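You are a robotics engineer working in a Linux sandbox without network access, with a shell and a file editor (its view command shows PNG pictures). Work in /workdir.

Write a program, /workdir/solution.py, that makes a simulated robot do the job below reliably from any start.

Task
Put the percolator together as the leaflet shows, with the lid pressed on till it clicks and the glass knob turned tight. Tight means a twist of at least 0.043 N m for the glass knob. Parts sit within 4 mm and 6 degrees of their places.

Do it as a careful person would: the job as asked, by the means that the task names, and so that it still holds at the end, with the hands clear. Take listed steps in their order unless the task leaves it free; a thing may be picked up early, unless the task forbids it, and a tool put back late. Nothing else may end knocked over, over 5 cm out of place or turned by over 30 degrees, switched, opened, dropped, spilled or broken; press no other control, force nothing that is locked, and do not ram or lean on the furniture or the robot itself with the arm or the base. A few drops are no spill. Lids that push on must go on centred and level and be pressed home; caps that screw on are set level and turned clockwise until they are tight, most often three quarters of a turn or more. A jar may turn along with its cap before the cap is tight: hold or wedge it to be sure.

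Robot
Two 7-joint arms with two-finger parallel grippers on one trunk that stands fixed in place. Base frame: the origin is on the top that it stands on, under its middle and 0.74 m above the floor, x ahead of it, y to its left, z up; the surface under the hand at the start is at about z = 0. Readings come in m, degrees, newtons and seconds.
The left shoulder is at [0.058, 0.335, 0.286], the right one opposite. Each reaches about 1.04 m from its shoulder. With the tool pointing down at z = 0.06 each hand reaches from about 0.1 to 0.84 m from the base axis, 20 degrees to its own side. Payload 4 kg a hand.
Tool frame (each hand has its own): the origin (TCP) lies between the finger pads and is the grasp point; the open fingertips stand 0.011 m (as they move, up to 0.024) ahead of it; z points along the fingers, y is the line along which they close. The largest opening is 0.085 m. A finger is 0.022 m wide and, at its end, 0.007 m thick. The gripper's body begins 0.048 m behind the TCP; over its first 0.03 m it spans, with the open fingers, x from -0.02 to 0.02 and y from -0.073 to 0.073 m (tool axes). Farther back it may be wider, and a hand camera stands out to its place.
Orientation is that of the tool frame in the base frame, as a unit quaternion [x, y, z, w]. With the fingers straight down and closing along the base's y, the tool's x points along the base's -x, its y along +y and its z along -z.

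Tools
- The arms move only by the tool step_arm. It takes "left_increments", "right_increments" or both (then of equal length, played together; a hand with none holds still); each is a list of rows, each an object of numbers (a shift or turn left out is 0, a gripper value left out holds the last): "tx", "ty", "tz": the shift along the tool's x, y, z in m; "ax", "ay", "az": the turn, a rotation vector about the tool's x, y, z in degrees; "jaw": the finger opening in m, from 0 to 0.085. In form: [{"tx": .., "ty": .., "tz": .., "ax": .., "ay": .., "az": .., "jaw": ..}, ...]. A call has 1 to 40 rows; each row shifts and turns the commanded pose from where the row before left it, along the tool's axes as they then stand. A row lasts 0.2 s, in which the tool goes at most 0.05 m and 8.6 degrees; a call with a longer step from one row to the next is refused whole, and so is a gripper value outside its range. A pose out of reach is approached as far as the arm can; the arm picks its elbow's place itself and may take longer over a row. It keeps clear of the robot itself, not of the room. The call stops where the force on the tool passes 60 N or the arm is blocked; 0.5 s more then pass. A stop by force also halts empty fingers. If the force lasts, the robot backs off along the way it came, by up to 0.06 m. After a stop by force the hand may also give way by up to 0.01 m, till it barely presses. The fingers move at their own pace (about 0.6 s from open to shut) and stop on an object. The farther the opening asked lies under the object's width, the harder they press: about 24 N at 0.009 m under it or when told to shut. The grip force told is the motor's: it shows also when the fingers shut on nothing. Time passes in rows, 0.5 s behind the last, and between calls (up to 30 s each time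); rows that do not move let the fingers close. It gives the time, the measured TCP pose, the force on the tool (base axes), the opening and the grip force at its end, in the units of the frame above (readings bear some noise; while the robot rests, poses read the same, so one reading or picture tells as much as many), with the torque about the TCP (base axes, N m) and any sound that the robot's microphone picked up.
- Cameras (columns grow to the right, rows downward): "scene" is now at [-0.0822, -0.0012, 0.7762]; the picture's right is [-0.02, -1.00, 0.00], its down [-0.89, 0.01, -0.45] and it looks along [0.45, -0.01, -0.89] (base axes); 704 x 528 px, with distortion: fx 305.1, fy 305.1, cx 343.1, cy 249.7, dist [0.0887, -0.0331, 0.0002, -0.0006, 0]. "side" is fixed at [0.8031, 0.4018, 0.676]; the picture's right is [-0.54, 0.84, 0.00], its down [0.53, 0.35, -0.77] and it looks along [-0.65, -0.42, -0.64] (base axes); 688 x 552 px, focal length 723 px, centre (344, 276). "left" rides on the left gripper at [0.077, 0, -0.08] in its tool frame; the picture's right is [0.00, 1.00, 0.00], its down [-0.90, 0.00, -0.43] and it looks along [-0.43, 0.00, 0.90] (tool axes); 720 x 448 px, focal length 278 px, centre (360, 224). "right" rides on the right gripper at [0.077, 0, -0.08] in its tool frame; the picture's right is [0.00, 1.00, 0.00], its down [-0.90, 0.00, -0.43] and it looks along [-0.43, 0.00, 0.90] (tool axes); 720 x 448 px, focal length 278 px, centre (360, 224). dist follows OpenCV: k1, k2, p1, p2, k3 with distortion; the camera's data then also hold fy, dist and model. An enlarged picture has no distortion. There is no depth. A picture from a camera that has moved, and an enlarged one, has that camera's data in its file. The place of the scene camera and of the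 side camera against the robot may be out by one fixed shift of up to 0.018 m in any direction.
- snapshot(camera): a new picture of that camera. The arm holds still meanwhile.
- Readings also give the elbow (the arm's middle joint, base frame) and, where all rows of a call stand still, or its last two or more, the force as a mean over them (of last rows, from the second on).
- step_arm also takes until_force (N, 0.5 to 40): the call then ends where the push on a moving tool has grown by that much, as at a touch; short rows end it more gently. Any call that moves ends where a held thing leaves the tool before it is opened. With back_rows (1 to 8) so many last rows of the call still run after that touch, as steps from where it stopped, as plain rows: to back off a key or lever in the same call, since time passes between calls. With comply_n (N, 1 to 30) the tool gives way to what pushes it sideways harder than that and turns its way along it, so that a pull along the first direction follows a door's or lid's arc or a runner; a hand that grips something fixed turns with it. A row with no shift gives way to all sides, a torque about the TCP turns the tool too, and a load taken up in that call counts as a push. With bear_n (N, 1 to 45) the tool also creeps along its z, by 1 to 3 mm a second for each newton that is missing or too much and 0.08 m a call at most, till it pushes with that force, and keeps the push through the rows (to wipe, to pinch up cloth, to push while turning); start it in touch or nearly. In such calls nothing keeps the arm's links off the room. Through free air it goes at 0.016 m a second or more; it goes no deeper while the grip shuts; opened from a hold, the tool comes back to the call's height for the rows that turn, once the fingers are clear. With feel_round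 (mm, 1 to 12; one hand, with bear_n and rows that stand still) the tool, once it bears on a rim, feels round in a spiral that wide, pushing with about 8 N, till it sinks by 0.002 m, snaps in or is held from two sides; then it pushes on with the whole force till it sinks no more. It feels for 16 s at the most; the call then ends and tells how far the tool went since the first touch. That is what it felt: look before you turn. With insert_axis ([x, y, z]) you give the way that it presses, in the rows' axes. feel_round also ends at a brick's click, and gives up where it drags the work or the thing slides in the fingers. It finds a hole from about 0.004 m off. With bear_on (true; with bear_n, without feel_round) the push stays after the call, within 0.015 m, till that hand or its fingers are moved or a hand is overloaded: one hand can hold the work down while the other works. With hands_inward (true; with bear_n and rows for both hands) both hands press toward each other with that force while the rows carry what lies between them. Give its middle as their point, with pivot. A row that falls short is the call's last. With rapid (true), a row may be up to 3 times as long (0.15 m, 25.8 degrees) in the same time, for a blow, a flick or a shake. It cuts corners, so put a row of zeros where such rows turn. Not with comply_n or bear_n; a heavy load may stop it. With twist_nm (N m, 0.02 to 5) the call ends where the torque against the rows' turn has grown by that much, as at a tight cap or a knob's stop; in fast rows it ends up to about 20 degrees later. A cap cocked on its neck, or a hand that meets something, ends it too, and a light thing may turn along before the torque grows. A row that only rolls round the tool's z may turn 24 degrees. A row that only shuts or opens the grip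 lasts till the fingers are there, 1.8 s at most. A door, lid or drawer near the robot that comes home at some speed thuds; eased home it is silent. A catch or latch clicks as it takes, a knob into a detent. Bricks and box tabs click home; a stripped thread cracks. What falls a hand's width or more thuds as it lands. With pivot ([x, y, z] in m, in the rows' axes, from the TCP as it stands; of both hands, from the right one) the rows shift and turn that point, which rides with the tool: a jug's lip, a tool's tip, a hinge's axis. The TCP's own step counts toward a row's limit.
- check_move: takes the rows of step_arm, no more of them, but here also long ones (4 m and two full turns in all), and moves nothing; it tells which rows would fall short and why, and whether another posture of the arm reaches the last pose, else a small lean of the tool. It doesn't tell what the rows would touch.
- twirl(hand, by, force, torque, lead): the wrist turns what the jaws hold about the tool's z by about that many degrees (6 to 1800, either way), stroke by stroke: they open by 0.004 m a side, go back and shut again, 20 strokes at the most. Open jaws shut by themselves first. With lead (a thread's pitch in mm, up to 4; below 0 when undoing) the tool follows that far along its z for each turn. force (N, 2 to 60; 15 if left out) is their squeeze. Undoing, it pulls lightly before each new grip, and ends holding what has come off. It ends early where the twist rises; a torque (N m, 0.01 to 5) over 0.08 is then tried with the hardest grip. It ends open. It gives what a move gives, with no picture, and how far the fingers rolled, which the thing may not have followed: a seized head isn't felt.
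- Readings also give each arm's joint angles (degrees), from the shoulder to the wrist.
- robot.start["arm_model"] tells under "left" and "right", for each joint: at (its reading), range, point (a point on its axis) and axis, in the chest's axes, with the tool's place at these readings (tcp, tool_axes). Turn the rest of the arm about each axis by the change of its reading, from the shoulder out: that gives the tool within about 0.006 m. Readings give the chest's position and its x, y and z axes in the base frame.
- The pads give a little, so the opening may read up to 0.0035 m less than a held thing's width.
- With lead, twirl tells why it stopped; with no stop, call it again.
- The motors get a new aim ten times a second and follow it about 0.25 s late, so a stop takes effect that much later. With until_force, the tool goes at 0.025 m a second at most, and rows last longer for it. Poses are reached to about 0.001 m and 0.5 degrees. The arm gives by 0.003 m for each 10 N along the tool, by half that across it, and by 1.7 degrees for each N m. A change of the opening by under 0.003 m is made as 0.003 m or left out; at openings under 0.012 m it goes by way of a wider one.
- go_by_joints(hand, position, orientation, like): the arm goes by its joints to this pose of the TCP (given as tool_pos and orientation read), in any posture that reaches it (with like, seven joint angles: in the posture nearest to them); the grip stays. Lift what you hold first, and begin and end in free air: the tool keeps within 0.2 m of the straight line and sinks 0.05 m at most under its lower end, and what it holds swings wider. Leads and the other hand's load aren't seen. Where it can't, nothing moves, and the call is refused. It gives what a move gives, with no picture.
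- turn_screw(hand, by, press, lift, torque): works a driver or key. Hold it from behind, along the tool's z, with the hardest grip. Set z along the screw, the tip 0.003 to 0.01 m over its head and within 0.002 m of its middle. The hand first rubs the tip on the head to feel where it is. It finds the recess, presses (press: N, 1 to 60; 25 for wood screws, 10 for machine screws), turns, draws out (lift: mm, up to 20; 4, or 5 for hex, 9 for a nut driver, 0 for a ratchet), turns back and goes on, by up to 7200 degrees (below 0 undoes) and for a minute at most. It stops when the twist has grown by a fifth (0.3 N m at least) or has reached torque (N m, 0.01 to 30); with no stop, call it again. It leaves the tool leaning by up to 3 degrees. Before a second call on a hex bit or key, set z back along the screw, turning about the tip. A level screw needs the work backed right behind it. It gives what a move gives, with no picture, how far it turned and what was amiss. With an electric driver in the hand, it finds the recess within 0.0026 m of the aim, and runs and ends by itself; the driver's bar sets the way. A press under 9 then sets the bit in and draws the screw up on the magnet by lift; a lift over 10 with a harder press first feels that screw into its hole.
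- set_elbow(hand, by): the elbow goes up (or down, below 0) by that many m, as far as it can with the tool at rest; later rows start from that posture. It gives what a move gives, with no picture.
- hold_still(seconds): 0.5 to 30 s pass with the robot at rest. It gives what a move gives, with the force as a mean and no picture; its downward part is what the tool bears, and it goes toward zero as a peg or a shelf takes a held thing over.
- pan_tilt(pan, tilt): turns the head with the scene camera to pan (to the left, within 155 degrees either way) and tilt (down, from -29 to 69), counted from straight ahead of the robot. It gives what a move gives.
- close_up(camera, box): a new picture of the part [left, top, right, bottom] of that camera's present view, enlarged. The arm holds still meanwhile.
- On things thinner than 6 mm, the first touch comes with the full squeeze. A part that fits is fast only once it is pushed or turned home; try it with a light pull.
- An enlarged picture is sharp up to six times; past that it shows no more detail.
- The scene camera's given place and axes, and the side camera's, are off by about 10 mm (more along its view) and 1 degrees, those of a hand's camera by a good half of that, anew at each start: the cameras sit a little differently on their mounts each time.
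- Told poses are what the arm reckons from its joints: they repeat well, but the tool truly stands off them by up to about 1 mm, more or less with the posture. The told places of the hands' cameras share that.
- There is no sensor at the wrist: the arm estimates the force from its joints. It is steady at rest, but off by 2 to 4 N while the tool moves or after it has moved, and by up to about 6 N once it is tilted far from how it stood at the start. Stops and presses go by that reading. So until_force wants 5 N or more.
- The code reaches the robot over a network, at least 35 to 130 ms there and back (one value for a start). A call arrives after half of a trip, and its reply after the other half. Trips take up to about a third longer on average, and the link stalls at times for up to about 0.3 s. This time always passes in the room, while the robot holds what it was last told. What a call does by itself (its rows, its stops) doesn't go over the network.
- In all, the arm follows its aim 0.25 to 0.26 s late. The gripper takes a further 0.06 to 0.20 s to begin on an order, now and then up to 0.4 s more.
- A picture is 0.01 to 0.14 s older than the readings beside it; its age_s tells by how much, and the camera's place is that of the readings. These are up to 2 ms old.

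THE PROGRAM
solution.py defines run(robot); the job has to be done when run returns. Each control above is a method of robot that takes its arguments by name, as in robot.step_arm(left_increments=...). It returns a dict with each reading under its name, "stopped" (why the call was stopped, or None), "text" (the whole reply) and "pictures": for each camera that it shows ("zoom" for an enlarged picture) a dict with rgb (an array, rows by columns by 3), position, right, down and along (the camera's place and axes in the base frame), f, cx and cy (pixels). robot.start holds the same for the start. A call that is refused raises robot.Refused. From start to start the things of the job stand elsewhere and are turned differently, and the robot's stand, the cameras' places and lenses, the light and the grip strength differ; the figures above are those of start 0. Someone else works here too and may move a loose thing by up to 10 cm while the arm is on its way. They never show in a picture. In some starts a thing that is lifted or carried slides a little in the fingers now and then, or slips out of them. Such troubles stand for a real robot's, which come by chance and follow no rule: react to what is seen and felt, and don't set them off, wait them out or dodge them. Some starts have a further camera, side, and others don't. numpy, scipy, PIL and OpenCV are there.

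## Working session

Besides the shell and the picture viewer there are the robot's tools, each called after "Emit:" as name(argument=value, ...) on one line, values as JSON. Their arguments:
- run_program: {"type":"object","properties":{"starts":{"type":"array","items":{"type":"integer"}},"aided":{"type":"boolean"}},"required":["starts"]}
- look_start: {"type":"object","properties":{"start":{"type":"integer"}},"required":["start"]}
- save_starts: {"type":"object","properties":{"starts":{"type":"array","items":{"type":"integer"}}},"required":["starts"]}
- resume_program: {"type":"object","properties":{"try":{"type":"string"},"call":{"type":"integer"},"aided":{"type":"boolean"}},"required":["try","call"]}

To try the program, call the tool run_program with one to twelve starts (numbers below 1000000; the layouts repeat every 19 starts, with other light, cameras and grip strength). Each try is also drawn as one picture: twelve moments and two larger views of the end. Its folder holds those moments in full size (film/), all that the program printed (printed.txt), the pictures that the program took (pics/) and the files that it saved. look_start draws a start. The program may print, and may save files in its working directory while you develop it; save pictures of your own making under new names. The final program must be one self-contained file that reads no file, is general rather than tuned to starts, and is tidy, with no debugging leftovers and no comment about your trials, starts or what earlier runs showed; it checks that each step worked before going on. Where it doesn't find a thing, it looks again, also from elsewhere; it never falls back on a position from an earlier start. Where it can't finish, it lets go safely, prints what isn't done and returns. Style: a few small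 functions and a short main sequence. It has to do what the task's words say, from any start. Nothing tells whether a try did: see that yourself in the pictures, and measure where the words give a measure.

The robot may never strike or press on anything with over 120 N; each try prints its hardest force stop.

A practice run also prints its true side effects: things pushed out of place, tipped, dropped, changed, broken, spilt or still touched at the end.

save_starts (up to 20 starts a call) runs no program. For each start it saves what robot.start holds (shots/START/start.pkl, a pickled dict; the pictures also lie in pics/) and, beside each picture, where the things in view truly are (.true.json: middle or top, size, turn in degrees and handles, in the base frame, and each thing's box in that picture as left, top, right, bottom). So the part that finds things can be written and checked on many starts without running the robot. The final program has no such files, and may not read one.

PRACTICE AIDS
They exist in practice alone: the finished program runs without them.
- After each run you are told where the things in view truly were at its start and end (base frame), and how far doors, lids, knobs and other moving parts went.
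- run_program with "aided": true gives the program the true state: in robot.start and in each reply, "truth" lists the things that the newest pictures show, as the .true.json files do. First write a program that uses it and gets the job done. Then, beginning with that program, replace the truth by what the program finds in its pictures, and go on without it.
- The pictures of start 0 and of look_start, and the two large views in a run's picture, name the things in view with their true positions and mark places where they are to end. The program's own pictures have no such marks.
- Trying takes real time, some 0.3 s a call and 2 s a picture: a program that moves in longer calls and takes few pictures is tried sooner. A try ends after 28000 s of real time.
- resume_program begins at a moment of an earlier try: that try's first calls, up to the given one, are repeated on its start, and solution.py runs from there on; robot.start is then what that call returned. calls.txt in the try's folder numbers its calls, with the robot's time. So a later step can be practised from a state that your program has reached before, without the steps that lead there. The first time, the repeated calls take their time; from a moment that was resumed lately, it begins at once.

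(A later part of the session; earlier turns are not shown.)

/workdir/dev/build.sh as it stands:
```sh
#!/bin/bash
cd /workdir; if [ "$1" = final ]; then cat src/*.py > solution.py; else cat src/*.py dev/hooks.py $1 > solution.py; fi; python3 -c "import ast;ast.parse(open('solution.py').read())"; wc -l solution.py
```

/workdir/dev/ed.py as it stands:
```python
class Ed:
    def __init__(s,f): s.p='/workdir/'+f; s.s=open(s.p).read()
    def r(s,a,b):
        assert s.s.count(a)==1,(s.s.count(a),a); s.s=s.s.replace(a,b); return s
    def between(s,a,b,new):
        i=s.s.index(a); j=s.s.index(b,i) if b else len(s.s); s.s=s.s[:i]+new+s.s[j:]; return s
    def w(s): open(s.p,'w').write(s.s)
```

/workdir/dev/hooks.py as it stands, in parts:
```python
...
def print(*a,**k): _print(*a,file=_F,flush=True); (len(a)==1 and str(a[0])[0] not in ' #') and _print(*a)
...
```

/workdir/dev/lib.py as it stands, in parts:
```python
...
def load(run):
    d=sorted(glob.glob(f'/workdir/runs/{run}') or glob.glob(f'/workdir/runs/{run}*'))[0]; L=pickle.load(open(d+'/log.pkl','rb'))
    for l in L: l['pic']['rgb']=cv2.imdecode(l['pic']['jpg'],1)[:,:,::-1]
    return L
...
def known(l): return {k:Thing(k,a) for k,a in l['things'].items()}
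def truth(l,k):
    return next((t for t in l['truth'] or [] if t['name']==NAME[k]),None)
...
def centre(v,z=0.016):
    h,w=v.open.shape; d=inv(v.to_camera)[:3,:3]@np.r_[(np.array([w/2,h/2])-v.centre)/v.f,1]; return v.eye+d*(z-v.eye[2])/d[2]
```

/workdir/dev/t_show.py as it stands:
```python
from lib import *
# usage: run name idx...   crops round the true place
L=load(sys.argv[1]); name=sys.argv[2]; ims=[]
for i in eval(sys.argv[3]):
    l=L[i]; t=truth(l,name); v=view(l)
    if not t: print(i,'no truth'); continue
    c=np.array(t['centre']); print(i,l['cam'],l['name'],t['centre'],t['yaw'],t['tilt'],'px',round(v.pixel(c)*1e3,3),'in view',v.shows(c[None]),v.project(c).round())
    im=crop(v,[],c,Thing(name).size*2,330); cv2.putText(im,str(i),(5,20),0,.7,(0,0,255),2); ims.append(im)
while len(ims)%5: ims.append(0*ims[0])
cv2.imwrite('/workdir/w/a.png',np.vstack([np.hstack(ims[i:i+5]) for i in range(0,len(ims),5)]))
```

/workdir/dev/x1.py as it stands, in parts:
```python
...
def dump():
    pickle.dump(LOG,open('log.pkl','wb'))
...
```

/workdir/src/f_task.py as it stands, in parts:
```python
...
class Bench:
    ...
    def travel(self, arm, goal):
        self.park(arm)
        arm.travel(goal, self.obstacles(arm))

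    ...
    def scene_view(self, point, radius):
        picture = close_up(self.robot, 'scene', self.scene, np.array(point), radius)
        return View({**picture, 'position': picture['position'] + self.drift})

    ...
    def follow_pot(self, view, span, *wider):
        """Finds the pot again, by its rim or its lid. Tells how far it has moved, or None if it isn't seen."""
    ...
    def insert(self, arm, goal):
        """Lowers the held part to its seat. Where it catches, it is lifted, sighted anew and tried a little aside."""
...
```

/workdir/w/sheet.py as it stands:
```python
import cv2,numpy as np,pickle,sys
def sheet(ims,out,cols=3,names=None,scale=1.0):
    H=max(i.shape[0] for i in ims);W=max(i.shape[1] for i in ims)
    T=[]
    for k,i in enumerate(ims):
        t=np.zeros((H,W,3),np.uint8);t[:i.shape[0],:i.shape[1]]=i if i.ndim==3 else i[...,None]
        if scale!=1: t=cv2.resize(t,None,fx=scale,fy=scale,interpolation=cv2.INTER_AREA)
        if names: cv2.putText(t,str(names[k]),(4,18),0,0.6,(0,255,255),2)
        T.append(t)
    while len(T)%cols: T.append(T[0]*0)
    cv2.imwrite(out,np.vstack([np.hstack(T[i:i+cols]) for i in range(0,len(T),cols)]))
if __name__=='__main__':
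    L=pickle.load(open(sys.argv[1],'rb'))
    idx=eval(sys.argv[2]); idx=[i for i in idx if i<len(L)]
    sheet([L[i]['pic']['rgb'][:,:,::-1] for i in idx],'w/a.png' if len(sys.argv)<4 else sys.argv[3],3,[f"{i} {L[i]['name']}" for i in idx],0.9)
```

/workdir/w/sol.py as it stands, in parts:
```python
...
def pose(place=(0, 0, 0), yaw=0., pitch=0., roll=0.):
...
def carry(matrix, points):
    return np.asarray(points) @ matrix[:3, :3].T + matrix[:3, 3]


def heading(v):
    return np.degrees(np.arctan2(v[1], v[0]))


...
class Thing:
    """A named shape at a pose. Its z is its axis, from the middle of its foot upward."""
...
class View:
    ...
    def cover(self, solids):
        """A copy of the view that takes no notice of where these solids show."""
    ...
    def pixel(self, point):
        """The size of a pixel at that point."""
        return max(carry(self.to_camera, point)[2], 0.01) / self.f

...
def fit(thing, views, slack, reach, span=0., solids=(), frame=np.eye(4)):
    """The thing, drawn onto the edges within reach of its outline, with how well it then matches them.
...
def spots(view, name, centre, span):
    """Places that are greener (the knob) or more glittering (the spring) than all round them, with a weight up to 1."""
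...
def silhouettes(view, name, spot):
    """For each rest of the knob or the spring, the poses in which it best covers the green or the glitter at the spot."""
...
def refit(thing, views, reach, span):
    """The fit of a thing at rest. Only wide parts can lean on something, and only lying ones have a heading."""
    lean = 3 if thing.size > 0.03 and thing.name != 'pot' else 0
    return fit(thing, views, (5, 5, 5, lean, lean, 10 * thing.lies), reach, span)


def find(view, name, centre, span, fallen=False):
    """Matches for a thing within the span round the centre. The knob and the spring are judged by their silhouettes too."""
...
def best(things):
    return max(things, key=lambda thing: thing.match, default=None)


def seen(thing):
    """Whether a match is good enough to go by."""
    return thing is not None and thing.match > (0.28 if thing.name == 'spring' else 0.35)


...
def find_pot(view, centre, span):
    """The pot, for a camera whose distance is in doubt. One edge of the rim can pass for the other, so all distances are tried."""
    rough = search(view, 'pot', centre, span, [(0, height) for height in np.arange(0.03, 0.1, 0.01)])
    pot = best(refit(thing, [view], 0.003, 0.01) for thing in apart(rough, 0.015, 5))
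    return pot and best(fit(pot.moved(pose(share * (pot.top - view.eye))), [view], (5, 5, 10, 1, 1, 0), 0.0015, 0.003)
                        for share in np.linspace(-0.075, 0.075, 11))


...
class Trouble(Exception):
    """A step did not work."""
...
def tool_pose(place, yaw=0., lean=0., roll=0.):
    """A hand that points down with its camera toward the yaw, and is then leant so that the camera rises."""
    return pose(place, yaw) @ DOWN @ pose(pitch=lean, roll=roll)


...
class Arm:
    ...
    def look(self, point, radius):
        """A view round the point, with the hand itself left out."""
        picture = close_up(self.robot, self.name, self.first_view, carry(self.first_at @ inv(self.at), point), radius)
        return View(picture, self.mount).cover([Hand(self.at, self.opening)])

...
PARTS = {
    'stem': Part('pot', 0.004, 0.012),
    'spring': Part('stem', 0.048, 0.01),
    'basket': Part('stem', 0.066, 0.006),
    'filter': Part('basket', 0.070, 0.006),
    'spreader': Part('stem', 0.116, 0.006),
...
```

```bash
cd /workdir && cat > /tmp/e7.py <<'E'
import sys; sys.path.insert(0,'/workdir/dev')
from ed import Ed
(Ed('src/f_task.py')
 .between("            yaw = heading(pot.foot - arm.shoulder) + turn\n            self.travel(arm, tool_pose(carry(pose(pot.top, yaw), offset)","            self.things['pot'] = Thing('pot', pose((*found.top[:2], 0)))",
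'''            yaw = heading(pot.foot - arm.shoulder) + turn + np.random.uniform(-10, 10)  # A second go gets other views.
            self.travel(arm, tool_pose(carry(pose(pot.top, yaw), offset), yaw))
            if not sights:
                pot = find_pot(arm.look(pot.top, 0.18), pot.foot, 0.13) or pot
            view = arm.look(pot.top, 0.085)
            found = find_pot(view, pot.foot, 0.04)
            if not seen(found):
                raise Trouble('the pot is not where it was')
''')
 .r("""        view = self.scene_view(pot.middle, 0.13)
        found = best(fit(thing, [view], (20, 20, 20, 1, 1, 0), 0.003, 0.01) for thing in find(view, 'pot', pot.foot, 0.05))
""","""        found = find_pot(self.scene_view(pot.middle, 0.13), pot.foot, 0.05)
""")
 .r("rim = [*guess[6:], pot.height]","rim = [*guess[6:], found.height]")
 .r("self.follow_pot(arm.look(pot.top, 0.11), 0.02)","self.follow_pot(arm.look(self.things['pot'].top, 0.11), 0.02)").w())
E
python3 /tmp/e7.py; for s in 78; do awk '/put_in \(.knob/{f=1} f' runs/026_start$s/dev.txt | grep -v "^      [lpf]\|CHECK" | head -32 | cut -c1-200; done; echo; for s in 62 66; do awk '/TEST: dropped the stem/{f=1} /put_in \(.spring/{f=0} f' runs/026_start$s/dev.txt | grep -v "^      [lpfbk]\|^      sp\|CHECK\|in_place\|UNWIND" | cut -c1-170; echo; done
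```

```text
## put_in ('knob',) call 394 t 762 pic 137
 choose[136] right grasp [-32.0, -32.0, 0.0] goal [301.0, -149.0, 31.0] [30.0, 0.0, 0.0] righted band 0
 inspect[138] knob m0.79 [257.0, -222.4, 5.4] t0.0 err[-1.0, 0.6, -3.0] tt0
   [402] UNWIND right [61.7, -15.9, 68.0, 98.9, 14.7, 87.4, 4.9] [-18.0, -2.4, 5.9, 97.3, 0.2, 85.4, 23.9]
 choose[138] left grasp [-75.0, -0.0, -0.0] goal [274.0, 103.0, 179.0] [-60.0, 0.0, -0.0] into pot band 0
 inspect[140] knob m0.80 [258.6, -221.8, 5.5] t0.0 err[0.6, 1.2, -2.9] tt0
 choose[140] left grasp [-75.0, -0.0, -0.0] goal [274.0, 103.0, 179.0] [-60.0, 0.0, -0.0] into pot band 0
 grip[141] knob m0.68 [259.0, -222.8, 9.4] t0.0 err[1.0, 0.2, 1.0] tt0 w 0.0336 off [-0.1, 0.5, -0.0]
 lower[141] off [-1.2, 0.3, 0.3] foot 117.5 F [-1.1, 0.3, 0.0]
   [417] NOTE ['heard: thud']
TEST: dropped the knob
## put_in ('knob',) call 422 t 823 pic 142
 choose[141] left grasp [-60.0, -0.0, -0.0] goal [274.0, 103.0, 179.0] [-60.0, 0.0, -0.0] into pot band 0
 inspect[143] knob m0.36 [311.0, -298.4, 33.3] t180.0 err[1.0, -0.4, 1.7] tt180
 choose[143] right grasp [-60.0, 60.0, 0.0] goal [307.0, -150.0, 28.0] [-0.0, -30.0, 0.0] righted band 0
the knob is not where it was seen
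## put_in ('knob',) call 436 t 866 pic 148
 in_place[150] NO rel [-3.6, 2.5, 4.1] ev [0.11, -0.0] knob m0.11 [271.6, 105.9, 148.1] t0.8 err[-38.2, 403.9, 147.7] tt180
   [444] UNWIND left [14.8, -4.9, 36.1, 98.8, 2.9, 84.8, 20.7] [-16.0, -2.8, 7.7, 97.7, 0.4, 84.8, 23.4]
the knob is nowhere to be seen
## put_in ('knob',) call 499 t 969 pic 190
 in_place[192] NO rel [-1.7, 1.7, 4.1] ev [0.1, 0.07] knob m0.16 [273.8, 105.1, 148.1] t0.5 err[-36.3, 403.1, 147.7] tt180
 survey[199] 
      knob m0.68 [315.9, -298.4, 32.0] t180.0 err[5.9, -0.4, 0.4] tt180
 choose[199] right grasp [-60.0, 60.0, 0.0] goal [307.0, -150.0, 28.0] [-0.0, -30.0, 0.0] righted band 0
the knob is not where it was seen
## put_in ('knob',) call 521 t 1022 pic 204
 in_place[206] NO rel [-4.3, 1.7, -0.5] ev [0.07, 0.05] knob m0.14 [270.8, 105.2, 143.5] t0.7 err[-39.1, 403.1, 143.1] tt180
the knob is nowhere to be seen
## put_in ('knob',) call 583 t 1120 pic 246
 in_place[248] NO rel [-4.1, 2.5, 0.4] ev [0.17, 0.05] knob m0.17 [270.9, 106.0, 144.4] t0.6 err[-38.9, 404.0, 144.0] tt180
   [591] UNWIND left [15.3, -4.8, 36.6, 98.5, 2.7, 85.0, 20.9] [-11.7, -2.8, 11.6, 97.6, 0.7, 85.2, 23.3]

TEST: dropped the stem
## put_in ('stem',) call 71 t 138 pic 31
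 choose[30] left grasp [-15.0, -0.0, -0.0] goal [350.0, 51.0, 143.0] [-30.0, 0.0, -0.0] into pot band 0
the stem is not where it was seen
## put_in ('stem',) call 79 t 170 pic 35
 survey[44] 
      stem m0.58 [523.0, 256.4, 26.0] t99.8 err[4.5, -2.8, -2.1] tt99
 choose[44] NONE
 inspect[46] stem m0.66 [516.9, 258.9, 24.6] t98.0 err[-1.1, 0.7, -1.2] tt99
 choose[46] left grasp [-11.0, 2.0, 0.0] goal [357.0, 300.0, 36.0] [0.0, 1.0, 0.0] aside band 2
 grip[47] stem m0.74 [516.6, 259.0, 23.7] t98.4 err[-1.4, 0.8, -2.7] tt99 w 0.0089 off [-0.0, -0.2, -0.2]
   [108] NOTE ['stopped in row 8 (left hand): the force on the tool changed by as much as was asked; the c']
 lower[47] off [0.3, 0.5, 11.5] foot 30.3 F [0.6, -0.8, 0.5]
 choose[47] left grasp [-0.0, -39.0, 0.0] goal [390.0, 282.0, 131.0] [60.0, 60.0, -0.0] righted band 0
 inspect[51] stem m0.40 [336.3, 305.4, 41.5] t101.7 err[5.8, 0.7, 6.1] tt101
 choose[51] left grasp [-2.0, -32.0, 0.0] goal [389.0, 331.0, 129.0] [60.0, 70.0, -0.0] righted band 0
the fingers missed the stem
## put_in ('stem',) call 129 t 313 pic 53
 choose[52] left grasp [-2.0, -32.0, 0.0] goal [389.0, 331.0, 129.0] [60.0, 70.0, -0.0] righted band 0
the stem is not where it was seen
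## put_in ('stem',) call 137 t 350 pic 57
 survey[66] 
      stem m0.50 [347.8, 257.7, 28.8] t99.1 err[5.9, 2.2, -2.4] tt102
 choose[66] left grasp [20.0, -39.0, 0.0] goal [394.0, 340.0, 70.0] [60.0, 60.0, -0.0] righted band 1
 inspect[69] stem m0.52 [341.2, 256.7, 31.6] t100.2 err[-0.7, 0.4, -0.9] tt102
 choose[69] left grasp [19.0, -40.0, 0.0] goal [394.0, 340.0, 70.0] [60.0, 60.0, -0.0] righted band 1
 grip[70] stem m0.58 [341.6, 257.0, 33.2] t100.8 err[-0.5, 0.9, -0.1] tt102 w 0.0089 off [1.1, 0.2, 1.9]
   [168] NOTE ['stopped in row 7 (left hand): the force on the tool changed by as much as was asked; the c']
 lower[70] off [-0.2, 1.0, 16.6] foot 8.0 F [0.5, 0.1, 3.3]
 choose[70] left grasp [10.0, 0.0, -0.0] goal [352.0, 52.0, 143.0] [-30.0, 0.0, -0.0] into pot band 0
 inspect[72] stem m0.77 [400.6, 351.1, 8.9] t0.1 err[-0.2, 0.2, 0.9] tt0
 choose[72] left grasp [3.0, -0.0, -0.0] goal [352.0, 52.0, 143.0] [-30.0, 0.0, -0.0] into pot band 0
 grip[73] stem m0.77 [401.1, 351.3, 11.0] t0.2 err[0.4, 0.4, 3.0] tt0 w 0.0089 off [0.2, 0.5, 0.3]
 check_grip[75] shift [-0.6, -1.0, 0.9] turn 0.2 stem m0.77 [309.4, 78.6, 153.0] t0.1 err[0.4, 0.7, 2.0] tt0
 sight[75] [351.6, 52.5, 129.0] rel pot [-0.0, 0.0] m0.96 err[0.5, 0.2, -0.5] tt0
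   [190] NOTE ['stopped in row 27 (left hand): the force on the tool changed by as much as was asked; the ']
 lower[75] off [1.0, 0.1, 4.0] foot 6.0 F [0.0, -0.2, 0.8]

TEST: dropped the stem
## put_in ('stem',) call 70 t 133 pic 31
 choose[30] left grasp [-15.0, -0.0, -0.0] goal [339.0, -42.0, 143.0] [-60.0, 0.0, -0.0] into pot band 0
 inspect[32] stem m0.51 [488.3, 252.7, 24.2] t98.0 err[-0.1, -0.4, -1.6] tt99
 choose[32] NONE
no hand can take the stem as it lies
## put_in ('stem',) call 76 t 163 pic 33
 survey[42] 
      stem m0.40 [255.2, 147.2, 5.5] t0.9 err[-301.1, -91.6, 60.5] tt99
 choose[42] left grasp [-37.0, -1.0, 0.0] goal [340.0, -42.0, 143.0] [-60.0, 0.0, -0.0] into pot band 0
the stem is not where it was seen
## put_in ('stem',) call 98 t 242 pic 47
 survey[76] 
      stem m0.36 [685.0, 210.1, 24.7] t96.5 err[57.4, -29.3, 0.7] tt99
 choose[76] NONE
 inspect[78] stem m0.66 [487.6, 253.2, 26.8] t100.1 err[-1.1, -0.1, -1.7] tt99
 choose[78] NONE
no hand can take the stem as it lies
## put_in ('stem',) call 148 t 493 pic 79
the stem is nowhere to be seen
## put_in ('stem',) call 210 t 824 pic 121
 survey[130] 
      stem m0.55 [487.2, 252.0, 28.4] t98.3 err[-1.7, -3.3, 2.2] tt99
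 choose[130] NONE
 inspect[132] stem m0.59 [488.4, 253.0, 26.8] t98.9 err[-0.2, -0.4, -0.2] tt99
 choose[132] left grasp [-13.0, 1.0, 0.0] goal [200.0, 43.0, 36.0] [-90.0, 1.0, 0.0] aside band 2
 grip[133] stem m0.57 [487.8, 253.1, 24.3] t99.2 err[-0.8, -0.2, -3.1] tt99 w 0.0088 off [-0.6, -0.6, -0.1]
   [240] NOTE ['stopped in row 8 (left hand): the force on the tool changed by as much as was asked; the c']
 lower[133] off [0.0, -0.1, 5.0] foot 24.1 F [-0.3, -0.4, -1.3]
 choose[133] left grasp [-90.0, -39.0, 0.0] goal [444.0, 289.0, 70.0] [60.0, 60.0, -0.0] righted band 1
 inspect[135] stem m0.49 [197.3, 69.3, 27.1] t100.0 err[-0.7, 0.4, -0.2] tt99
 choose[135] left grasp [-89.0, -40.0, 0.0] goal [440.0, 332.0, 32.0] [60.0, 60.0, -0.0] righted band 2
 grip[136] stem m0.64 [197.1, 69.9, 25.1] t99.0 err[-0.6, 0.8, -1.0] tt99 w 0.0088 off [0.5, 0.2, 0.1]
   [259] NOTE ['stopped in row 8 (left hand): the force on the tool changed by as much as was asked; the c']
 lower[136] off [-0.4, -0.0, 12.2] foot 4.4 F [-2.3, -1.7, 1.9]
 choose[136] left grasp [8.0, -0.0, -0.0] goal [340.0, -41.0, 143.0] [-60.0, 0.0, -0.0] into pot band 0
 inspect[138] stem m0.73 [448.2, 349.1, 2.2] t0.7 err[-0.0, 0.4, 2.2] tt0
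 choose[138] left grasp [6.0, -1.0, -0.0] goal [340.0, -41.0, 143.0] [-60.0, 0.0, -0.0] into pot band 0
 grip[139] stem m0.74 [448.0, 349.1, 0.8] t0.5 err[-0.4, 0.4, 0.8] tt0 w 0.0088 off [0.2, -0.4, 0.2]
 check_grip[141] shift [0.9, 0.6, -1.4] turn 0.2 stem m0.67 [315.9, -0.2, 155.0] t0.5 err[0.3, 0.3, 2.0] tt1
 sight[141] [339.5, -41.4, 129.0] rel pot [0.0, 0.0] m0.97 err[-0.8, 0.9, -0.5] tt0
 lower[141] off [-0.6, -0.7, 3.9] foot 5.9 F [-0.2, 0.6, 6.2]
```

```bash
cd /workdir/dev && export OMP_NUM_THREADS=1 OPENBLAS_NUM_THREADS=1 && python3 t_show.py 026_start78 knob "[142,143,144,145,146,147,200,201,202,203]" && cat > t_k2.py <<'E'
from lib import *
L=load('026_start78'); c=np.array([0.31,-0.298,0.016])
for i in (142,143,144,145,146,147,200,201):
    l=L[i]; v=view(l).cover([x for k,x in known(l).items() if k!='knob'])
    S=spots(v,'knob',c,0.12 if i in(142,144,200) else 0.015)
    print(i,[(round(float(w),2),(p-c).round(3)[:2].tolist()) for w,p in S])
    for w,p in S:
        if norm(p-c)<0.02:
            print('   ',[(round(r.tilt),round(r.match,2),round(float(refit(r,[v],r.size/30,r.size/8).match),2)) for r in silhouettes(v,'knob',p)])
E
python3 t_k2.py
```

```text
142 left inspect [0.31, -0.298, 0.016] 168.0 180 px 0.656 in view [ True] [403. 139.]
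143 left inspect [0.31, -0.298, 0.016] 168.0 180 px 0.199 in view [ True] [335. 225.]
144 right inspect [0.31, -0.298, 0.016] 168.0 180 px 0.691 in view [ True] [355. 225.]
145 right inspect [0.31, -0.298, 0.016] 168.0 180 px 0.192 in view [ True] [339. 231.]
146 right inspect [0.31, -0.298, 0.016] 168.0 180 px 0.198 in view [ True] [339. 223.]
147 right inspect [0.31, -0.298, 0.016] 168.0 180 px 0.192 in view [ True] [341. 220.]
200 right inspect [0.31, -0.298, 0.016] 168.0 180 px 0.69 in view [ True] [360. 228.]
201 right inspect [0.31, -0.298, 0.016] 168.0 180 px 0.194 in view [ True] [338. 227.]
202 right inspect [0.31, -0.298, 0.016] 168.0 180 px 0.199 in view [ True] [339. 222.]
203 right inspect [0.31, -0.298, 0.016] 168.0 180 px 0.192 in view [ True] [341. 214.]
142 [(0.58, [0.001, -0.006]), (0.35, [-0.055, -0.107]), (0.34, [0.085, -0.03])]
    [(0, 0.71, 0.78), (90, 0.69, 0.32), (90, 0.69, 0.43), (90, 0.68, 0.36), (122, 0.68, 0.28), (122, 0.66, 0.35), (122, 0.65, 0.35), (180, 0.71, 0.78)]
143 [(0.64, [-0.006, -0.007])]
    [(0, 0.69, 0.69), (90, 0.67, 0.21), (90, 0.67, 0.27), (90, 0.66, 0.27), (122, 0.66, 0.26), (122, 0.64, 0.27), (122, 0.62, 0.18), (180, 0.69, 0.84)]
144 [(0.55, [0.0, 0.009]), (0.33, [0.079, -0.093]), (0.32, [0.134, -0.062])]
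    [(0, 0.67, 0.7), (90, 0.68, 0.27), (90, 0.66, 0.35), (90, 0.66, 0.29), (122, 0.67, 0.41), (122, 0.65, 0.32), (122, 0.62, 0.3), (180, 0.67, 0.69)]
145 [(0.6, [-0.001, 0.008])]
    [(0, 0.67, 0.57), (90, 0.67, 0.21), (90, 0.65, 0.32), (90, 0.64, 0.24), (122, 0.65, 0.27), (122, 0.64, 0.24), (122, 0.61, 0.18), (180, 0.67, 0.77)]
146 [(0.6, [0.0, 0.008])]
    [(0, 0.66, 0.59), (90, 0.67, 0.25), (90, 0.65, 0.31), (90, 0.64, 0.26), (122, 0.65, 0.31), (122, 0.64, 0.25), (122, 0.61, 0.22), (180, 0.67, 0.78)]
147 [(0.55, [0.002, 0.003])]
    [(0, 0.68, 0.57), (90, 0.69, 0.24), (90, 0.66, 0.23), (90, 0.66, 0.23), (122, 0.66, 0.3), (122, 0.65, 0.25), (122, 0.62, 0.23), (180, 0.68, 0.77)]
200 [(0.56, [0.001, 0.01]), (0.39, [0.136, -0.061]), (0.34, [-0.107, -0.009])]
    [(0, 0.68, 0.66), (90, 0.68, 0.35), (90, 0.68, 0.29), (90, 0.67, 0.33), (122, 0.68, 0.35), (122, 0.67, 0.36), (122, 0.64, 0.34), (180, 0.68, 0.68)]
201 [(0.56, [0.0, 0.008])]
    [(0, 0.66, 0.56), (90, 0.67, 0.29), (90, 0.65, 0.25), (90, 0.65, 0.31), (122, 0.65, 0.32), (122, 0.65, 0.29), (122, 0.61, 0.25), (180, 0.67, 0.79)]
```

View /workdir/w/a.png

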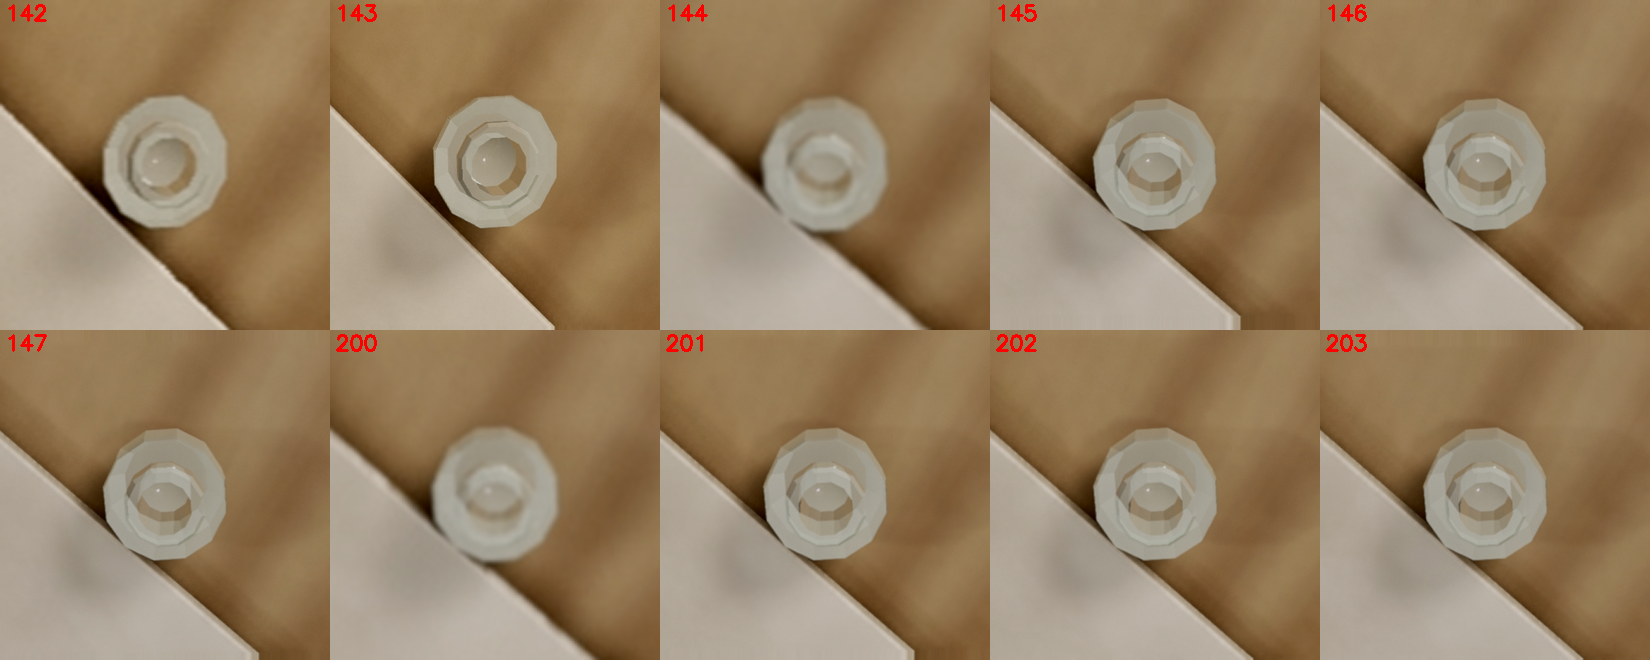

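```bash
cd /workdir/dev && cat t_small.py t_scene.py
```

```text
from t_cue2 import *
from multiprocessing import Pool
def right(s,t):
    tt=min(RESTS[t.name],key=lambda x:abs(x-(s['tilt'] if t.name=='knob' else min(s['tilt'],180-s['tilt']))))
    d=abs(wrap(heading(t.axis)-s['yaw']+90))
    return abs(t.tilt-tt)<1 and (tt in(0,180) or d<25 or (t.name=='spring' and d>155))
def one(k):
    s=S[k]; v=V(s); t0=time.time(); F=find(v,s['name'],s['c']+[.003,-.004,0],0.015,True); ray=unit(s['c']-v.eye)
    perp=lambda t:norm(np.cross(t.middle-s['c'],ray))
    lim=0.03 if s['kind']=='scene' else 0.006
    G=[t for t in F if right(s,t) and perp(t)<lim]; g=best(G); b=best(t for t in F if t not in G)
    return dict(k=k,kind=s['kind'],ly=30<s['tilt']<150,g=g.match if g else 0,b=b.match if b else 0,e=perp(g)*1e3 if g else np.nan,d=(g.middle-s['c'])@ray*1e3 if g else np.nan,t=time.time()-t0,run=s['run'],i=s['i'],tilt=s['tilt'],bt=b and round(b.tilt))
if __name__=='__main__':
  name=sys.argv[1]; kinds=sys.argv[2].split(',')
  for a in sys.argv[3:]: exec(a,sol.__dict__)
  with Pool(2) as p: R=p.map(one,[k for k,s in enumerate(S) if s['name']==name and s['kind'] in kinds],1)
  for kind in kinds:
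    for ly in (0,1):
        X=[r for r in R if r['kind']==kind and r['ly']==ly]
        if not X: continue
        a=lambda k:np.array([r[k] for r in X],float)
        print(kind,ly,len(X),f"bad {(a('g')<=a('b')).sum()} good med {np.median(a('g')):.2f} min {a('g').min():.2f} best min {np.maximum(a('g'),a('b')).min():.2f} wrong max {a('b').max():.2f} margin min {(a('g')-a('b')).min():.2f} e {np.nanmedian(a('e')):.1f} {np.nanmax(a('e')):.1f} d {np.nanmedian(a('d')):.1f}±{np.nanstd(a('d')):.1f} t {a('t').mean():.1f}")
        if kind=='close':
          for r in X:
            if r['g']-r['b']<0.05 or r['g']<0.35: print('     ',r['run'],r['i'],r['tilt'],round(r['g'],2),round(r['b'],2),r['bt'])
from lib import *
from multiprocessing import Pool
def one(d):
    s=int(d.split('start')[1]); L=pickle.load(open(d+'/log.pkl','rb')); T=true(s); out=f'{s%19:2d} '
    V=[View(l['pic']) for l in L[1:]]; C=[(x,y) for x in (.28,.68) for y in (.36,0,-.36)]
    t0=time.time(); lf=find_leaflet(View(L[0]['pic']),V); known=[lf]
    out+=f"leaf {lf.match:.2f} {norm(lf.foot[:2]-T['leaflet']['c'][:2])*1e3:.0f} {wrap(heading(lf.at[:,0])-T['leaflet']['yaw']-90):.0f}"
    bad=[]
    for name in 'pot basket lid filter spreader stem knob spring'.split():
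        F=[(t,v) for v,c in zip(V,C) for t in find(v.cover(known),name,c,0.2)]
        sp=cv2.convexHull(np.float32(np.vstack([(.058,.335,0),(.058,-.335,0)]+[k.points() for k in known])[:,:2]).copy()); F=[(Thing(name,t.at,t.match-2*max(0,outside(sp,t.middle)-.18)),v) for t,v in F]
        ok=[norm(t.middle[:2]-T[name]['c'][:2])<0.05 for t,v in F]
        g=lambda o:max([x[0].match for x,b in zip(F,ok) if b==o]+[0])
        b=best(x[0] for x in F); known.append(b); out+=f' o{outside(sp,b.middle)*100:.0f}'*int(outside(sp,b.middle)>.12)
        out+=f'|{name[:3]} {g(True)*100:.0f}/{g(False)*100:.0f}'+(f' t{b.tilt:.0f}' if name in ('knob','spring') else '')
        if name=='pot':
            f=find_fittings(V,b,[]); known.append(f); out+=f" y{wrap(heading(f.at[:,0])-T['pot']['yaw']):.0f} {f.match:.2f}"
        if name in ('knob','spring'):
            t,v=max([x for x,b in zip(F,ok) if not b] or F,key=lambda x:x[0].match)
            bad.append(cv2.getRectSubPix((255*np.clip(v.image,0,1)**2).astype(np.uint8)[:,:,::-1].copy(),(72,72),tuple(v.project(t.middle))))
    return out+f' {time.time()-t0:.0f}s',np.vstack(bad)
if __name__=='__main__':
    B=[]
    with Pool(2) as p:
        for o,b in p.imap(one,SURVEY): print(o,flush=True); B.append(b)
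    cv2.imwrite('../w/a.png',np.hstack(B))
```

```bash
cd /workdir/dev && export OMP_NUM_THREADS=1 OPENBLAS_NUM_THREADS=1 && cat > t_w.py <<'E'
from lib import *
from multiprocessing import Pool
# all hand views of inspect for knob/spring: components of true and false candidates
def one(run):
    L=load(run); R=[]
    for i,l in enumerate(L):
        if l['name']!='inspect' or l['cam']=='scene': continue
        name=[k for k in PARTS if k not in l['done']][0]
        if name not in('knob','spring') or name in l['things']: continue
        t=truth(l,name); v=view(l).cover(known(l).values()); cen=centre(v); close=v.pixel(cen)<0.0004
        c=np.array(t['centre']) if t else np.array([9,9,9.])
        for w,p in spots(v,name,cen,0.015 if close else 0.12):
            X=[(r.match,max(refit(r,[v],r.size/30,r.size/8).match,0)) for r in silhouettes(v,name,p)]
            a,b=max(X,key=lambda x:x[0]*x[1]**.5); R.append((run,i,name,close,norm((p-c)[:2])<0.02,float(w),a,float(b)))
    return R
runs=[r.split('/')[-1] for r in sorted(glob.glob('/workdir/runs/02[2-6]_start*')) if glob.glob(r+'/log.pkl')]
with Pool(2) as p: R=sum(p.map(one,runs,1),[])
pickle.dump(R,open('../w/wts.pkl','wb'))
E
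time timeout 575 python3 t_w.py; python3 - <<'E'
import pickle,numpy as np
R=pickle.load(open('/workdir/w/wts.pkl','rb'))
for name in('knob','spring'):
  for close in(1,0):
    for ok in(1,0):
        X=np.array([r[5:] for r in R if r[2]==name and r[3]==close and r[4]==ok]).reshape(-1,3)
        if not len(X): continue
        o=f'{name} close{close} true{ok} n{len(X)}'
        for p in(1,.5):
            s=np.sort(X[:,0]**p*X[:,1]*X[:,2]**.5); o+=f' | p{p} '+str((s[:6] if ok else s[::-1][:6]).round(2))
        print(o)
E
```

```text
knob close1 true1 n93 | p1 [0.23 0.3  0.31 0.32 0.32 0.33] | p0.5 [0.31 0.42 0.43 0.43 0.43 0.44]
knob close1 true0 n26 | p1 [0.11 0.1  0.09 0.08 0.08 0.08] | p0.5 [0.15 0.14 0.13 0.12 0.12 0.11]
knob close0 true1 n74 | p1 [0.3  0.31 0.31 0.31 0.31 0.32] | p0.5 [0.41 0.42 0.42 0.42 0.42 0.42]
knob close0 true0 n93 | p1 [0.21 0.19 0.18 0.18 0.18 0.17] | p0.5 [0.24 0.24 0.23 0.22 0.22 0.22]
spring close1 true1 n83 | p1 [0.05 0.08 0.13 0.32 0.49 0.5 ] | p0.5 [0.07 0.14 0.17 0.43 0.51 0.52]
spring close1 true0 n22 | p1 [0.73 0.72 0.22 0.2  0.13 0.13] | p0.5 [0.73 0.72 0.23 0.21 0.16 0.16]
spring close0 true1 n80 | p1 [0.34 0.36 0.38 0.42 0.42 0.43] | p0.5 [0.34 0.36 0.38 0.42 0.42 0.43]
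spring close0 true0 n92 | p1 [0.65 0.54 0.36 0.33 0.33 0.31] | p0.5 [0.65 0.54 0.42 0.38 0.36 0.36]
real	2m48.485s
user	4m45.012s
sys	0m26.703s
```

```bash
cd /workdir && export OMP_NUM_THREADS=1 OPENBLAS_NUM_THREADS=1 && python3 - <<'E'
import pickle,numpy as np,sys
R=pickle.load(open('/workdir/w/wts.pkl','rb'))
for r in R:
    s=r[5]*r[6]*r[7]**.5
    if r[3] and ((r[4] and s<0.3) or (not r[4] and s>0.3)): print(r[:5],np.round(r[5:],2))
sys.path.insert(0,'/workdir/dev')
from ed import Ed
Ed('src/c_search.py').r("""    return [(min(cue[peaks][k], 1), places[peaks][k]) for k in np.argsort(-cue[peaks])[:3]]""","""    weights = np.minimum(cue[peaks], 1) ** (0.5 if name == 'knob' else 1)
    return [(weights[k], places[peaks][k]) for k in np.argsort(-cue[peaks])[:3]]""").w()
E
cd dev; time timeout 560 python3 t_scene.py
```

```text
('022_start1', 88, 'knob', np.True_, np.True_) [0.56 0.51 0.65]
('022_start10', 48, 'spring', np.True_, np.False_) [1.   0.82 0.77]
('022_start5', 50, 'spring', np.True_, np.True_) [0.41 0.28 0.17]
('022_start5', 140, 'spring', np.True_, np.True_) [0.34 0.59 0.16]
('022_start5', 197, 'spring', np.True_, np.True_) [0.59 0.33 0.46]
('025_start71', 77, 'spring', np.True_, np.False_) [1.   0.83 0.78]
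 0 leaf 0.98 26 -1|pot 79/34 y-1 0.79|bas 77/44|lid 64/37|fil 90/40|spr 77/43|ste 80/27|kno 73/16 t0|spr 63/8 t0 24s
 1 leaf 0.96 10 1|pot 81/38 y-0 0.75|bas 79/49|lid 72/39|fil 92/29|spr 81/53|ste 79/26|kno 71/18 t0|spr 62/5 t0 24s
 2 leaf 0.93 26 -0|pot 79/35 y0 0.68|bas 76/51|lid 80/33|fil 87/36|spr 85/47|ste 77/22|kno 71/21 t0|spr 47/15 t0 30s
 3 leaf 0.84 17 -0|pot 84/35 y0 0.69|bas 75/43|lid 85/40|fil 90/37|spr 83/51|ste 75/44|kno 76/22 t0|spr 52/13 t0 26s
 4 leaf 0.94 5 -0|pot 77/31 y-1 0.80|bas 81/50|lid 84/48|fil 86/34|spr 78/58|ste 79/27|kno 74/32 t0|spr 60/15 t0 26s
 5 leaf 0.95 25 -1|pot 79/33 y-1 0.75|bas 76/46|lid 89/39|fil 90/36|spr 81/52|ste 78/27|kno 58/44 t0|spr 60/16 t0 27s
 6 leaf 0.95 14 -1|pot 81/43 y-0 0.74|bas 85/49 o26|lid 63/39|fil 88/51|spr 77/64|ste 70/22|kno 48/32 t122|spr 53/13 t0 25s
 7 leaf 0.83 5 0|pot 76/45 y0 0.65|bas 75/47|lid 91/43|fil 90/35|spr 82/42|ste 81/23|kno 77/35 t0|spr 54/31 t90 25s
 8 leaf 0.99 22 -1|pot 76/34 y0 0.81|bas 71/42 o13|lid 84/33|fil 89/46|spr 81/53|ste 74/35|kno 71/28 t0|spr 47/4 t0 25s
 9 leaf 0.92 17 1|pot 73/48 y-0 0.69|bas 81/48|lid 92/44|fil 88/31|spr 85/55|ste 79/39|kno 73/24 t0|spr 54/16 t0 23s
10 leaf 0.96 13 0|pot 81/39 y0 0.67|bas 74/48|lid 71/26|fil 87/35|spr 86/29|ste 78/23|kno 79/20 t180|spr 42/12 t0 28s
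11 leaf 0.94 15 -1|pot 78/28 y-1 0.51|bas 71/43 o19|lid 67/46|fil 92/33|spr 80/40|ste 77/25|kno 70/21 t0|spr 65/9 t0 27s
12 leaf 0.88 10 1|pot 73/43 y2 0.72|bas 81/51|lid 68/46|fil 91/37|spr 82/50|ste 81/23|kno 67/15 t0|spr 59/27 t0 42s
13 leaf 0.95 14 -1|pot 67/37 y2 0.32|bas 62/37 o15|lid 67/36|fil 80/45|spr 52/53|ste 71/24|kno 69/36 t0|spr 60/28 t0 43s
14 leaf 0.80 17 1|pot 80/36 y0 0.72|bas 80/45|lid 85/43|fil 88/36|spr 81/50|ste 77/22|kno 70/32 t0|spr 49/12 t0 31s
15 leaf 0.80 20 -1|pot 72/32 y0 0.80|bas 77/46 o13|lid 67/37|fil 87/41|spr 78/50|ste 75/27|kno 57/26 t0|spr 55/5 t0 27s
16 leaf 0.83 9 -0|pot 86/40 y1 0.65|bas 79/40|lid 84/45|fil 91/33|spr 71/44|ste 82/20|kno 73/19 t0|spr 66/24 t0 29s
17 leaf 0.86 19 -1|pot 70/38 y0 0.90|bas 79/46|lid 79/45|fil 89/33|spr 85/58|ste 80/43|kno 74/22 t0|spr 64/25 t0 29s
18 leaf 0.94 16 -1|pot 77/42 y-2 0.63|bas 76/45|lid 78/41|fil 91/34|spr 84/54|ste 75/22|kno 75/20 t0|spr 50/8 t0 27s
real	4m43.150s
user	8m36.155s
sys	0m2.239s
```

```bash
cd /workdir; f(){ grep -v "^      [a-z]\|CHECK\|UNWIND" runs/026_start$1/dev.txt | grep -B$3 -A$4 "$2" | cut -c1-175; echo ------; }; f 74 "lid left" 3 5; f 69 "missed the spring" 7 5; f 70 "fell short" 12 6
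```

```text
 choose[94] right grasp [3.0, -2.0, 1.0] goal [395.0, 49.0, 165.0] [60.0, 0.0, -0.0] into pot band 0
 grip[95] lid m0.93 [440.7, -289.2, 7.2] t8.5 err[-0.2, -0.2, 0.0] tt8 w 0.0304 off [0.1, -0.2, 0.4]
   [280] NOTE ['heard: thud', 'stopped in row 6 (right hand): the held thing left the tool; the commanded pose is now the']
the lid left the fingers
## put_in ('lid',) call 282 t 532 pic 96
 choose[95] right grasp [30.0, -0.0, 0.0] goal [395.0, 49.0, 165.0] [60.0, 0.0, -0.0] into pot band 0
 inspect[97] lid m0.71 [397.4, -172.8, 8.3] t0.4 err[-0.6, 0.3, 0.3] tt0
 choose[97] right grasp [24.0, -0.0, -0.0] goal [395.0, 49.0, 165.0] [60.0, 0.0, -0.0] into pot band 0
 inspect[99] lid m0.71 [397.5, -172.6, 8.3] t0.4 err[-0.4, 0.4, 0.3] tt0
 choose[99] right grasp [18.0, -0.0, -0.0] goal [395.0, 49.0, 165.0] [60.0, 0.0, -0.0] into pot band 0
 grip[100] lid m0.93 [397.6, -172.6, 8.5] t0.3 err[-0.3, 0.4, 0.5] tt0 w 0.0304 off [0.4, -0.5, 0.3]
   [298] NOTE ['heard: thud', 'stopped in row 5 (right hand): the held thing left the tool; the commanded pose is now the']
the lid left the fingers
## put_in ('lid',) call 300 t 568 pic 101
 choose[100] right grasp [30.0, -0.0, 0.0] goal [395.0, 49.0, 165.0] [60.0, 0.0, -0.0] into pot band 0
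 inspect[102] lid m0.72 [405.1, -197.9, 8.6] t0.4 err[-0.8, 0.1, 0.6] tt0
 choose[102] right grasp [24.0, -0.0, -0.0] goal [395.0, 49.0, 165.0] [60.0, 0.0, -0.0] into pot band 0
 grip[103] lid m0.91 [405.0, -198.2, 7.4] t0.2 err[-0.9, -0.2, -0.6] tt0 w 0.03 off [0.3, -0.3, 0.7]
------
 choose[40] left grasp [-30.0, -10.0, 0.0] goal [200.0, -50.0, 28.0] [-60.0, -10.0, 0.0] aside band 0
 grip[41] spring m0.50 [394.3, 292.3, 14.8] t90.0 err[1.6, 0.8, -0.2] tt90 w 0.0147 off [-0.3, -0.3, 0.6]
   [116] NOTE ['stopped in row 8 (left hand): the force on the tool changed by as much as was asked; the c']
 lower[41] off [0.1, 1.2, 8.1] foot 6.3 F [-4.4, -1.4, 1.2]
 choose[41] right grasp [120.0, -40.0, -0.0] goal [532.0, -340.0, 21.0] [-30.0, 50.0, -0.0] righted band 0
 inspect[43] spring m0.65 [204.3, -57.1, 9.1] t90.0 err[-0.1, 0.5, 2.1] tt90
 choose[43] right grasp [120.0, -40.0, -0.0] goal [532.0, -340.0, 21.0] [-30.0, 50.0, -0.0] righted band 0
the fingers missed the spring
## put_in ('spring',) call 136 t 273 pic 45
 choose[44] right grasp [120.0, -40.0, -0.0] goal [532.0, -340.0, 21.0] [-30.0, 50.0, -0.0] righted band 0
 inspect[46] spring m0.60 [130.2, -50.2, 8.9] t90.0 err[-0.1, 0.8, 1.9] tt90
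 choose[46] right grasp [-20.0, -10.0, 0.0] goal [200.0, 50.0, 28.0] [60.0, -10.0, 0.0] aside band 0
 inspect[48] spring m0.62 [130.1, -52.0, 6.0] t90.0 err[0.0, -0.3, -1.0] tt90
------
 choose[74] NONE
the stem is not where it was seen
## put_in ('stem',) call 146 t 538 pic 79
 in_place[81] NO rel [-1.6, 1.4, 3.8] ev [0.14, 0.15] stem m0.15 [291.0, -39.3, 7.8] t0.2 err[-136.1, -52.2, 62.8] tt99
 survey[88] 
 choose[88] right grasp [-82.0, -29.0, 0.0] goal [531.0, -289.0, 129.0] [-30.0, 70.0, -0.0] righted band 0
 inspect[90] stem m0.63 [412.5, 81.4, 26.7] t99.8 err[0.0, 0.0, -1.4] tt99
 choose[90] right grasp [102.0, -30.0, 0.0] goal [560.0, -306.0, 28.0] [-30.0, -31.0, 0.0] aside band 1
 grip[91] stem m0.67 [412.5, 80.8, 27.8] t99.3 err[0.3, -0.7, 0.4] tt99 w 0.0087 off [-0.3, 0.1, -0.1]
   [174] SHORT right  arm can: row 8 (row 8: joint 6 at its end (1 is at the shoulder); short by 0.014 m and 5.0 degrees)
   [175] SHORT right  arm can: row 1 (row 1: joint 6 at its end (1 is at the shoulder); short by 0.009 m and 4.0 degrees)
   [176] SHORT right  arm can: row 1 (row 1: joint 6 at its end (1 is at the shoulder); short by 0.008 m and 3.0 degrees)
the right arm fell short
   [179] NOTE ['stopped in row 8 (right hand): the force on the tool changed by as much as was asked; the ']
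 lower[91] off [0.1, -0.6, 7.8] foot 27.8 F [0.0, 3.5, -0.5]
## put_in ('stem',) call 183 t 671 pic 92
 choose[91] right grasp [102.0, -1.0, 0.0] goal [587.0, -321.0, 36.0] [-30.0, -1.0, 0.0] aside band 2
 inspect[93] stem m0.55 [411.0, 79.9, 27.8] t100.2 err[0.4, -0.3, -0.8] tt99
 choose[93] right grasp [-77.0, 30.0, 0.0] goal [539.0, -300.0, 27.0] [0.0, 31.0, 0.0] aside band 1
------
```

```bash
cd /workdir; dev/build.sh final; awk 'length>120{print FILENAME":"FNR": "length}' src/*.py | wc -l; awk 'length>120{print FNR": "$0}' solution.py; python3 -m pyflakes solution.py 2>&1 | head; python3 -m pycodestyle --version 2>&1 | head -1
```

```text
1388 solution.py
28
158:         return distance_table(self.name)[(i + .5).astype(int), (j + .5).astype(int)] + np.hypot(row - i, column - j) / 4000
211:             [(-56, -9, -125), (-30, 17, -85)], [(30, -9, -120), (98, 20, -84)], [(30, -9, -205), (85, 46, -150)]]) / 1000
330:         """For each shift, the agreement of a coil's rings, the outermost above all, less the strong edges just outside it."""
409:     """Seen from close by, the spring is full of edges that would draw an outline astray. So all poses near it are tried."""
417:         turned = thing.moved(frame @ nudge(np.r_[0, 0, 0, np.radians(turn) * np.eye(3)[slack[3:6].argmax()]]) @ inv(frame))
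433:             means.append(np.average([view.agreement(points[::n], ways[::n], grain, shifts) for view, points, ways in kind
460:         if len(best) < count and all(norm(thing.foot - other.foot) + norm(thing.top - other.top) > gap for other in best):
487:                         for yaw in yaws for thing in scan(view, model.moved(pose(place, yaw)), cell, grain)], 6 * grain, 4)
521:     """For each rest of the knob or the spring, the poses in which it best covers the green or the glitter at the spot."""
565:     """Matches for a thing within the span round the centre. The knob and the spring are judged by their silhouettes too."""
589:     """The pot's spout and handle, and with them the way that it is turned. A known yaw holds unless they show clearly."""
595:         return met / (1 + sum(len(mark[1]) for mark in marks)) ** .5 - 2 * (yaw is not None and abs(wrap(other - yaw)) > 25)
604:     """The pot, for a camera whose distance is in doubt. One edge of the rim can pass for the other, so all distances are tried."""
773:             return min([0.025] + [room(at, self.opening, points, self.held) for at in self.way(*legs(height), 0.02)[1:-1]])
789:             self.read(self.robot.go_by_joints(hand=self.name, position=self.home[:3, 3].tolist(), orientation=turn, like=AT_HOME))
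823: # It goes into the pot by its first band. The others, of which those with a roll are end to end, serve when it has fallen over.
930:         seat, entry = (self.stack[0].foot + UP * z for z in (PARTS[held.name].seat, max(thing.top[2] for thing in self.stack)))
946:                           for cost, place in self.places for yaw in range(0, 360, 30) for at in [pose(place, yaw) @ rest]]
960:             held, tilts = part.moved(inv(grasp)), (-1, part.tilt - 20) if aim == 'righted' else (part.tilt - 20, part.tilt + 20)
961:             self.goals[key] = self.in_pot(arm, held, band) if aim == 'into pot' else self.on_table(arm, held, band, tilts)
972:         cost = crowding(plan.arm, plan.grasp, plan.band, self.points[plan.arm], plan.part, [hover(plan.arm, plan.grasp)])
1048:                      for view, centre, span in sights for thing in find(view.cover(self.others()), name, centre, span, fallen)
1110:             return np.concatenate([carry(told @ nudge(guess[:6]), point) - rim for told, point in sights] + [guess[:6] * 0.02])
1134:         return [name for name in ('basket', 'lid', 'filter', 'spreader', 'stem', 'knob', 'spring') if name not in self.done]
1220:         """Takes the part from the table, after a look from above and another from close by. Returns the plan, if it has one."""
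1274:         for gap, other in sorted((other.distance(points).min(), other.name) for other in self.others() if other.name in PARTS):
1304:         arm = min(self.arms, key=lambda arm: arm.strain(tool_pose(self.seat(name).top, heading(self.seat(name).top - arm.shoulder)))
1332:         """Turns the knob, pressing the pot onto the table, till the pot turns along, which takes well over the twist asked."""
python3.13: No module named pyflakes
python3.13: No module named pycodestyle
```

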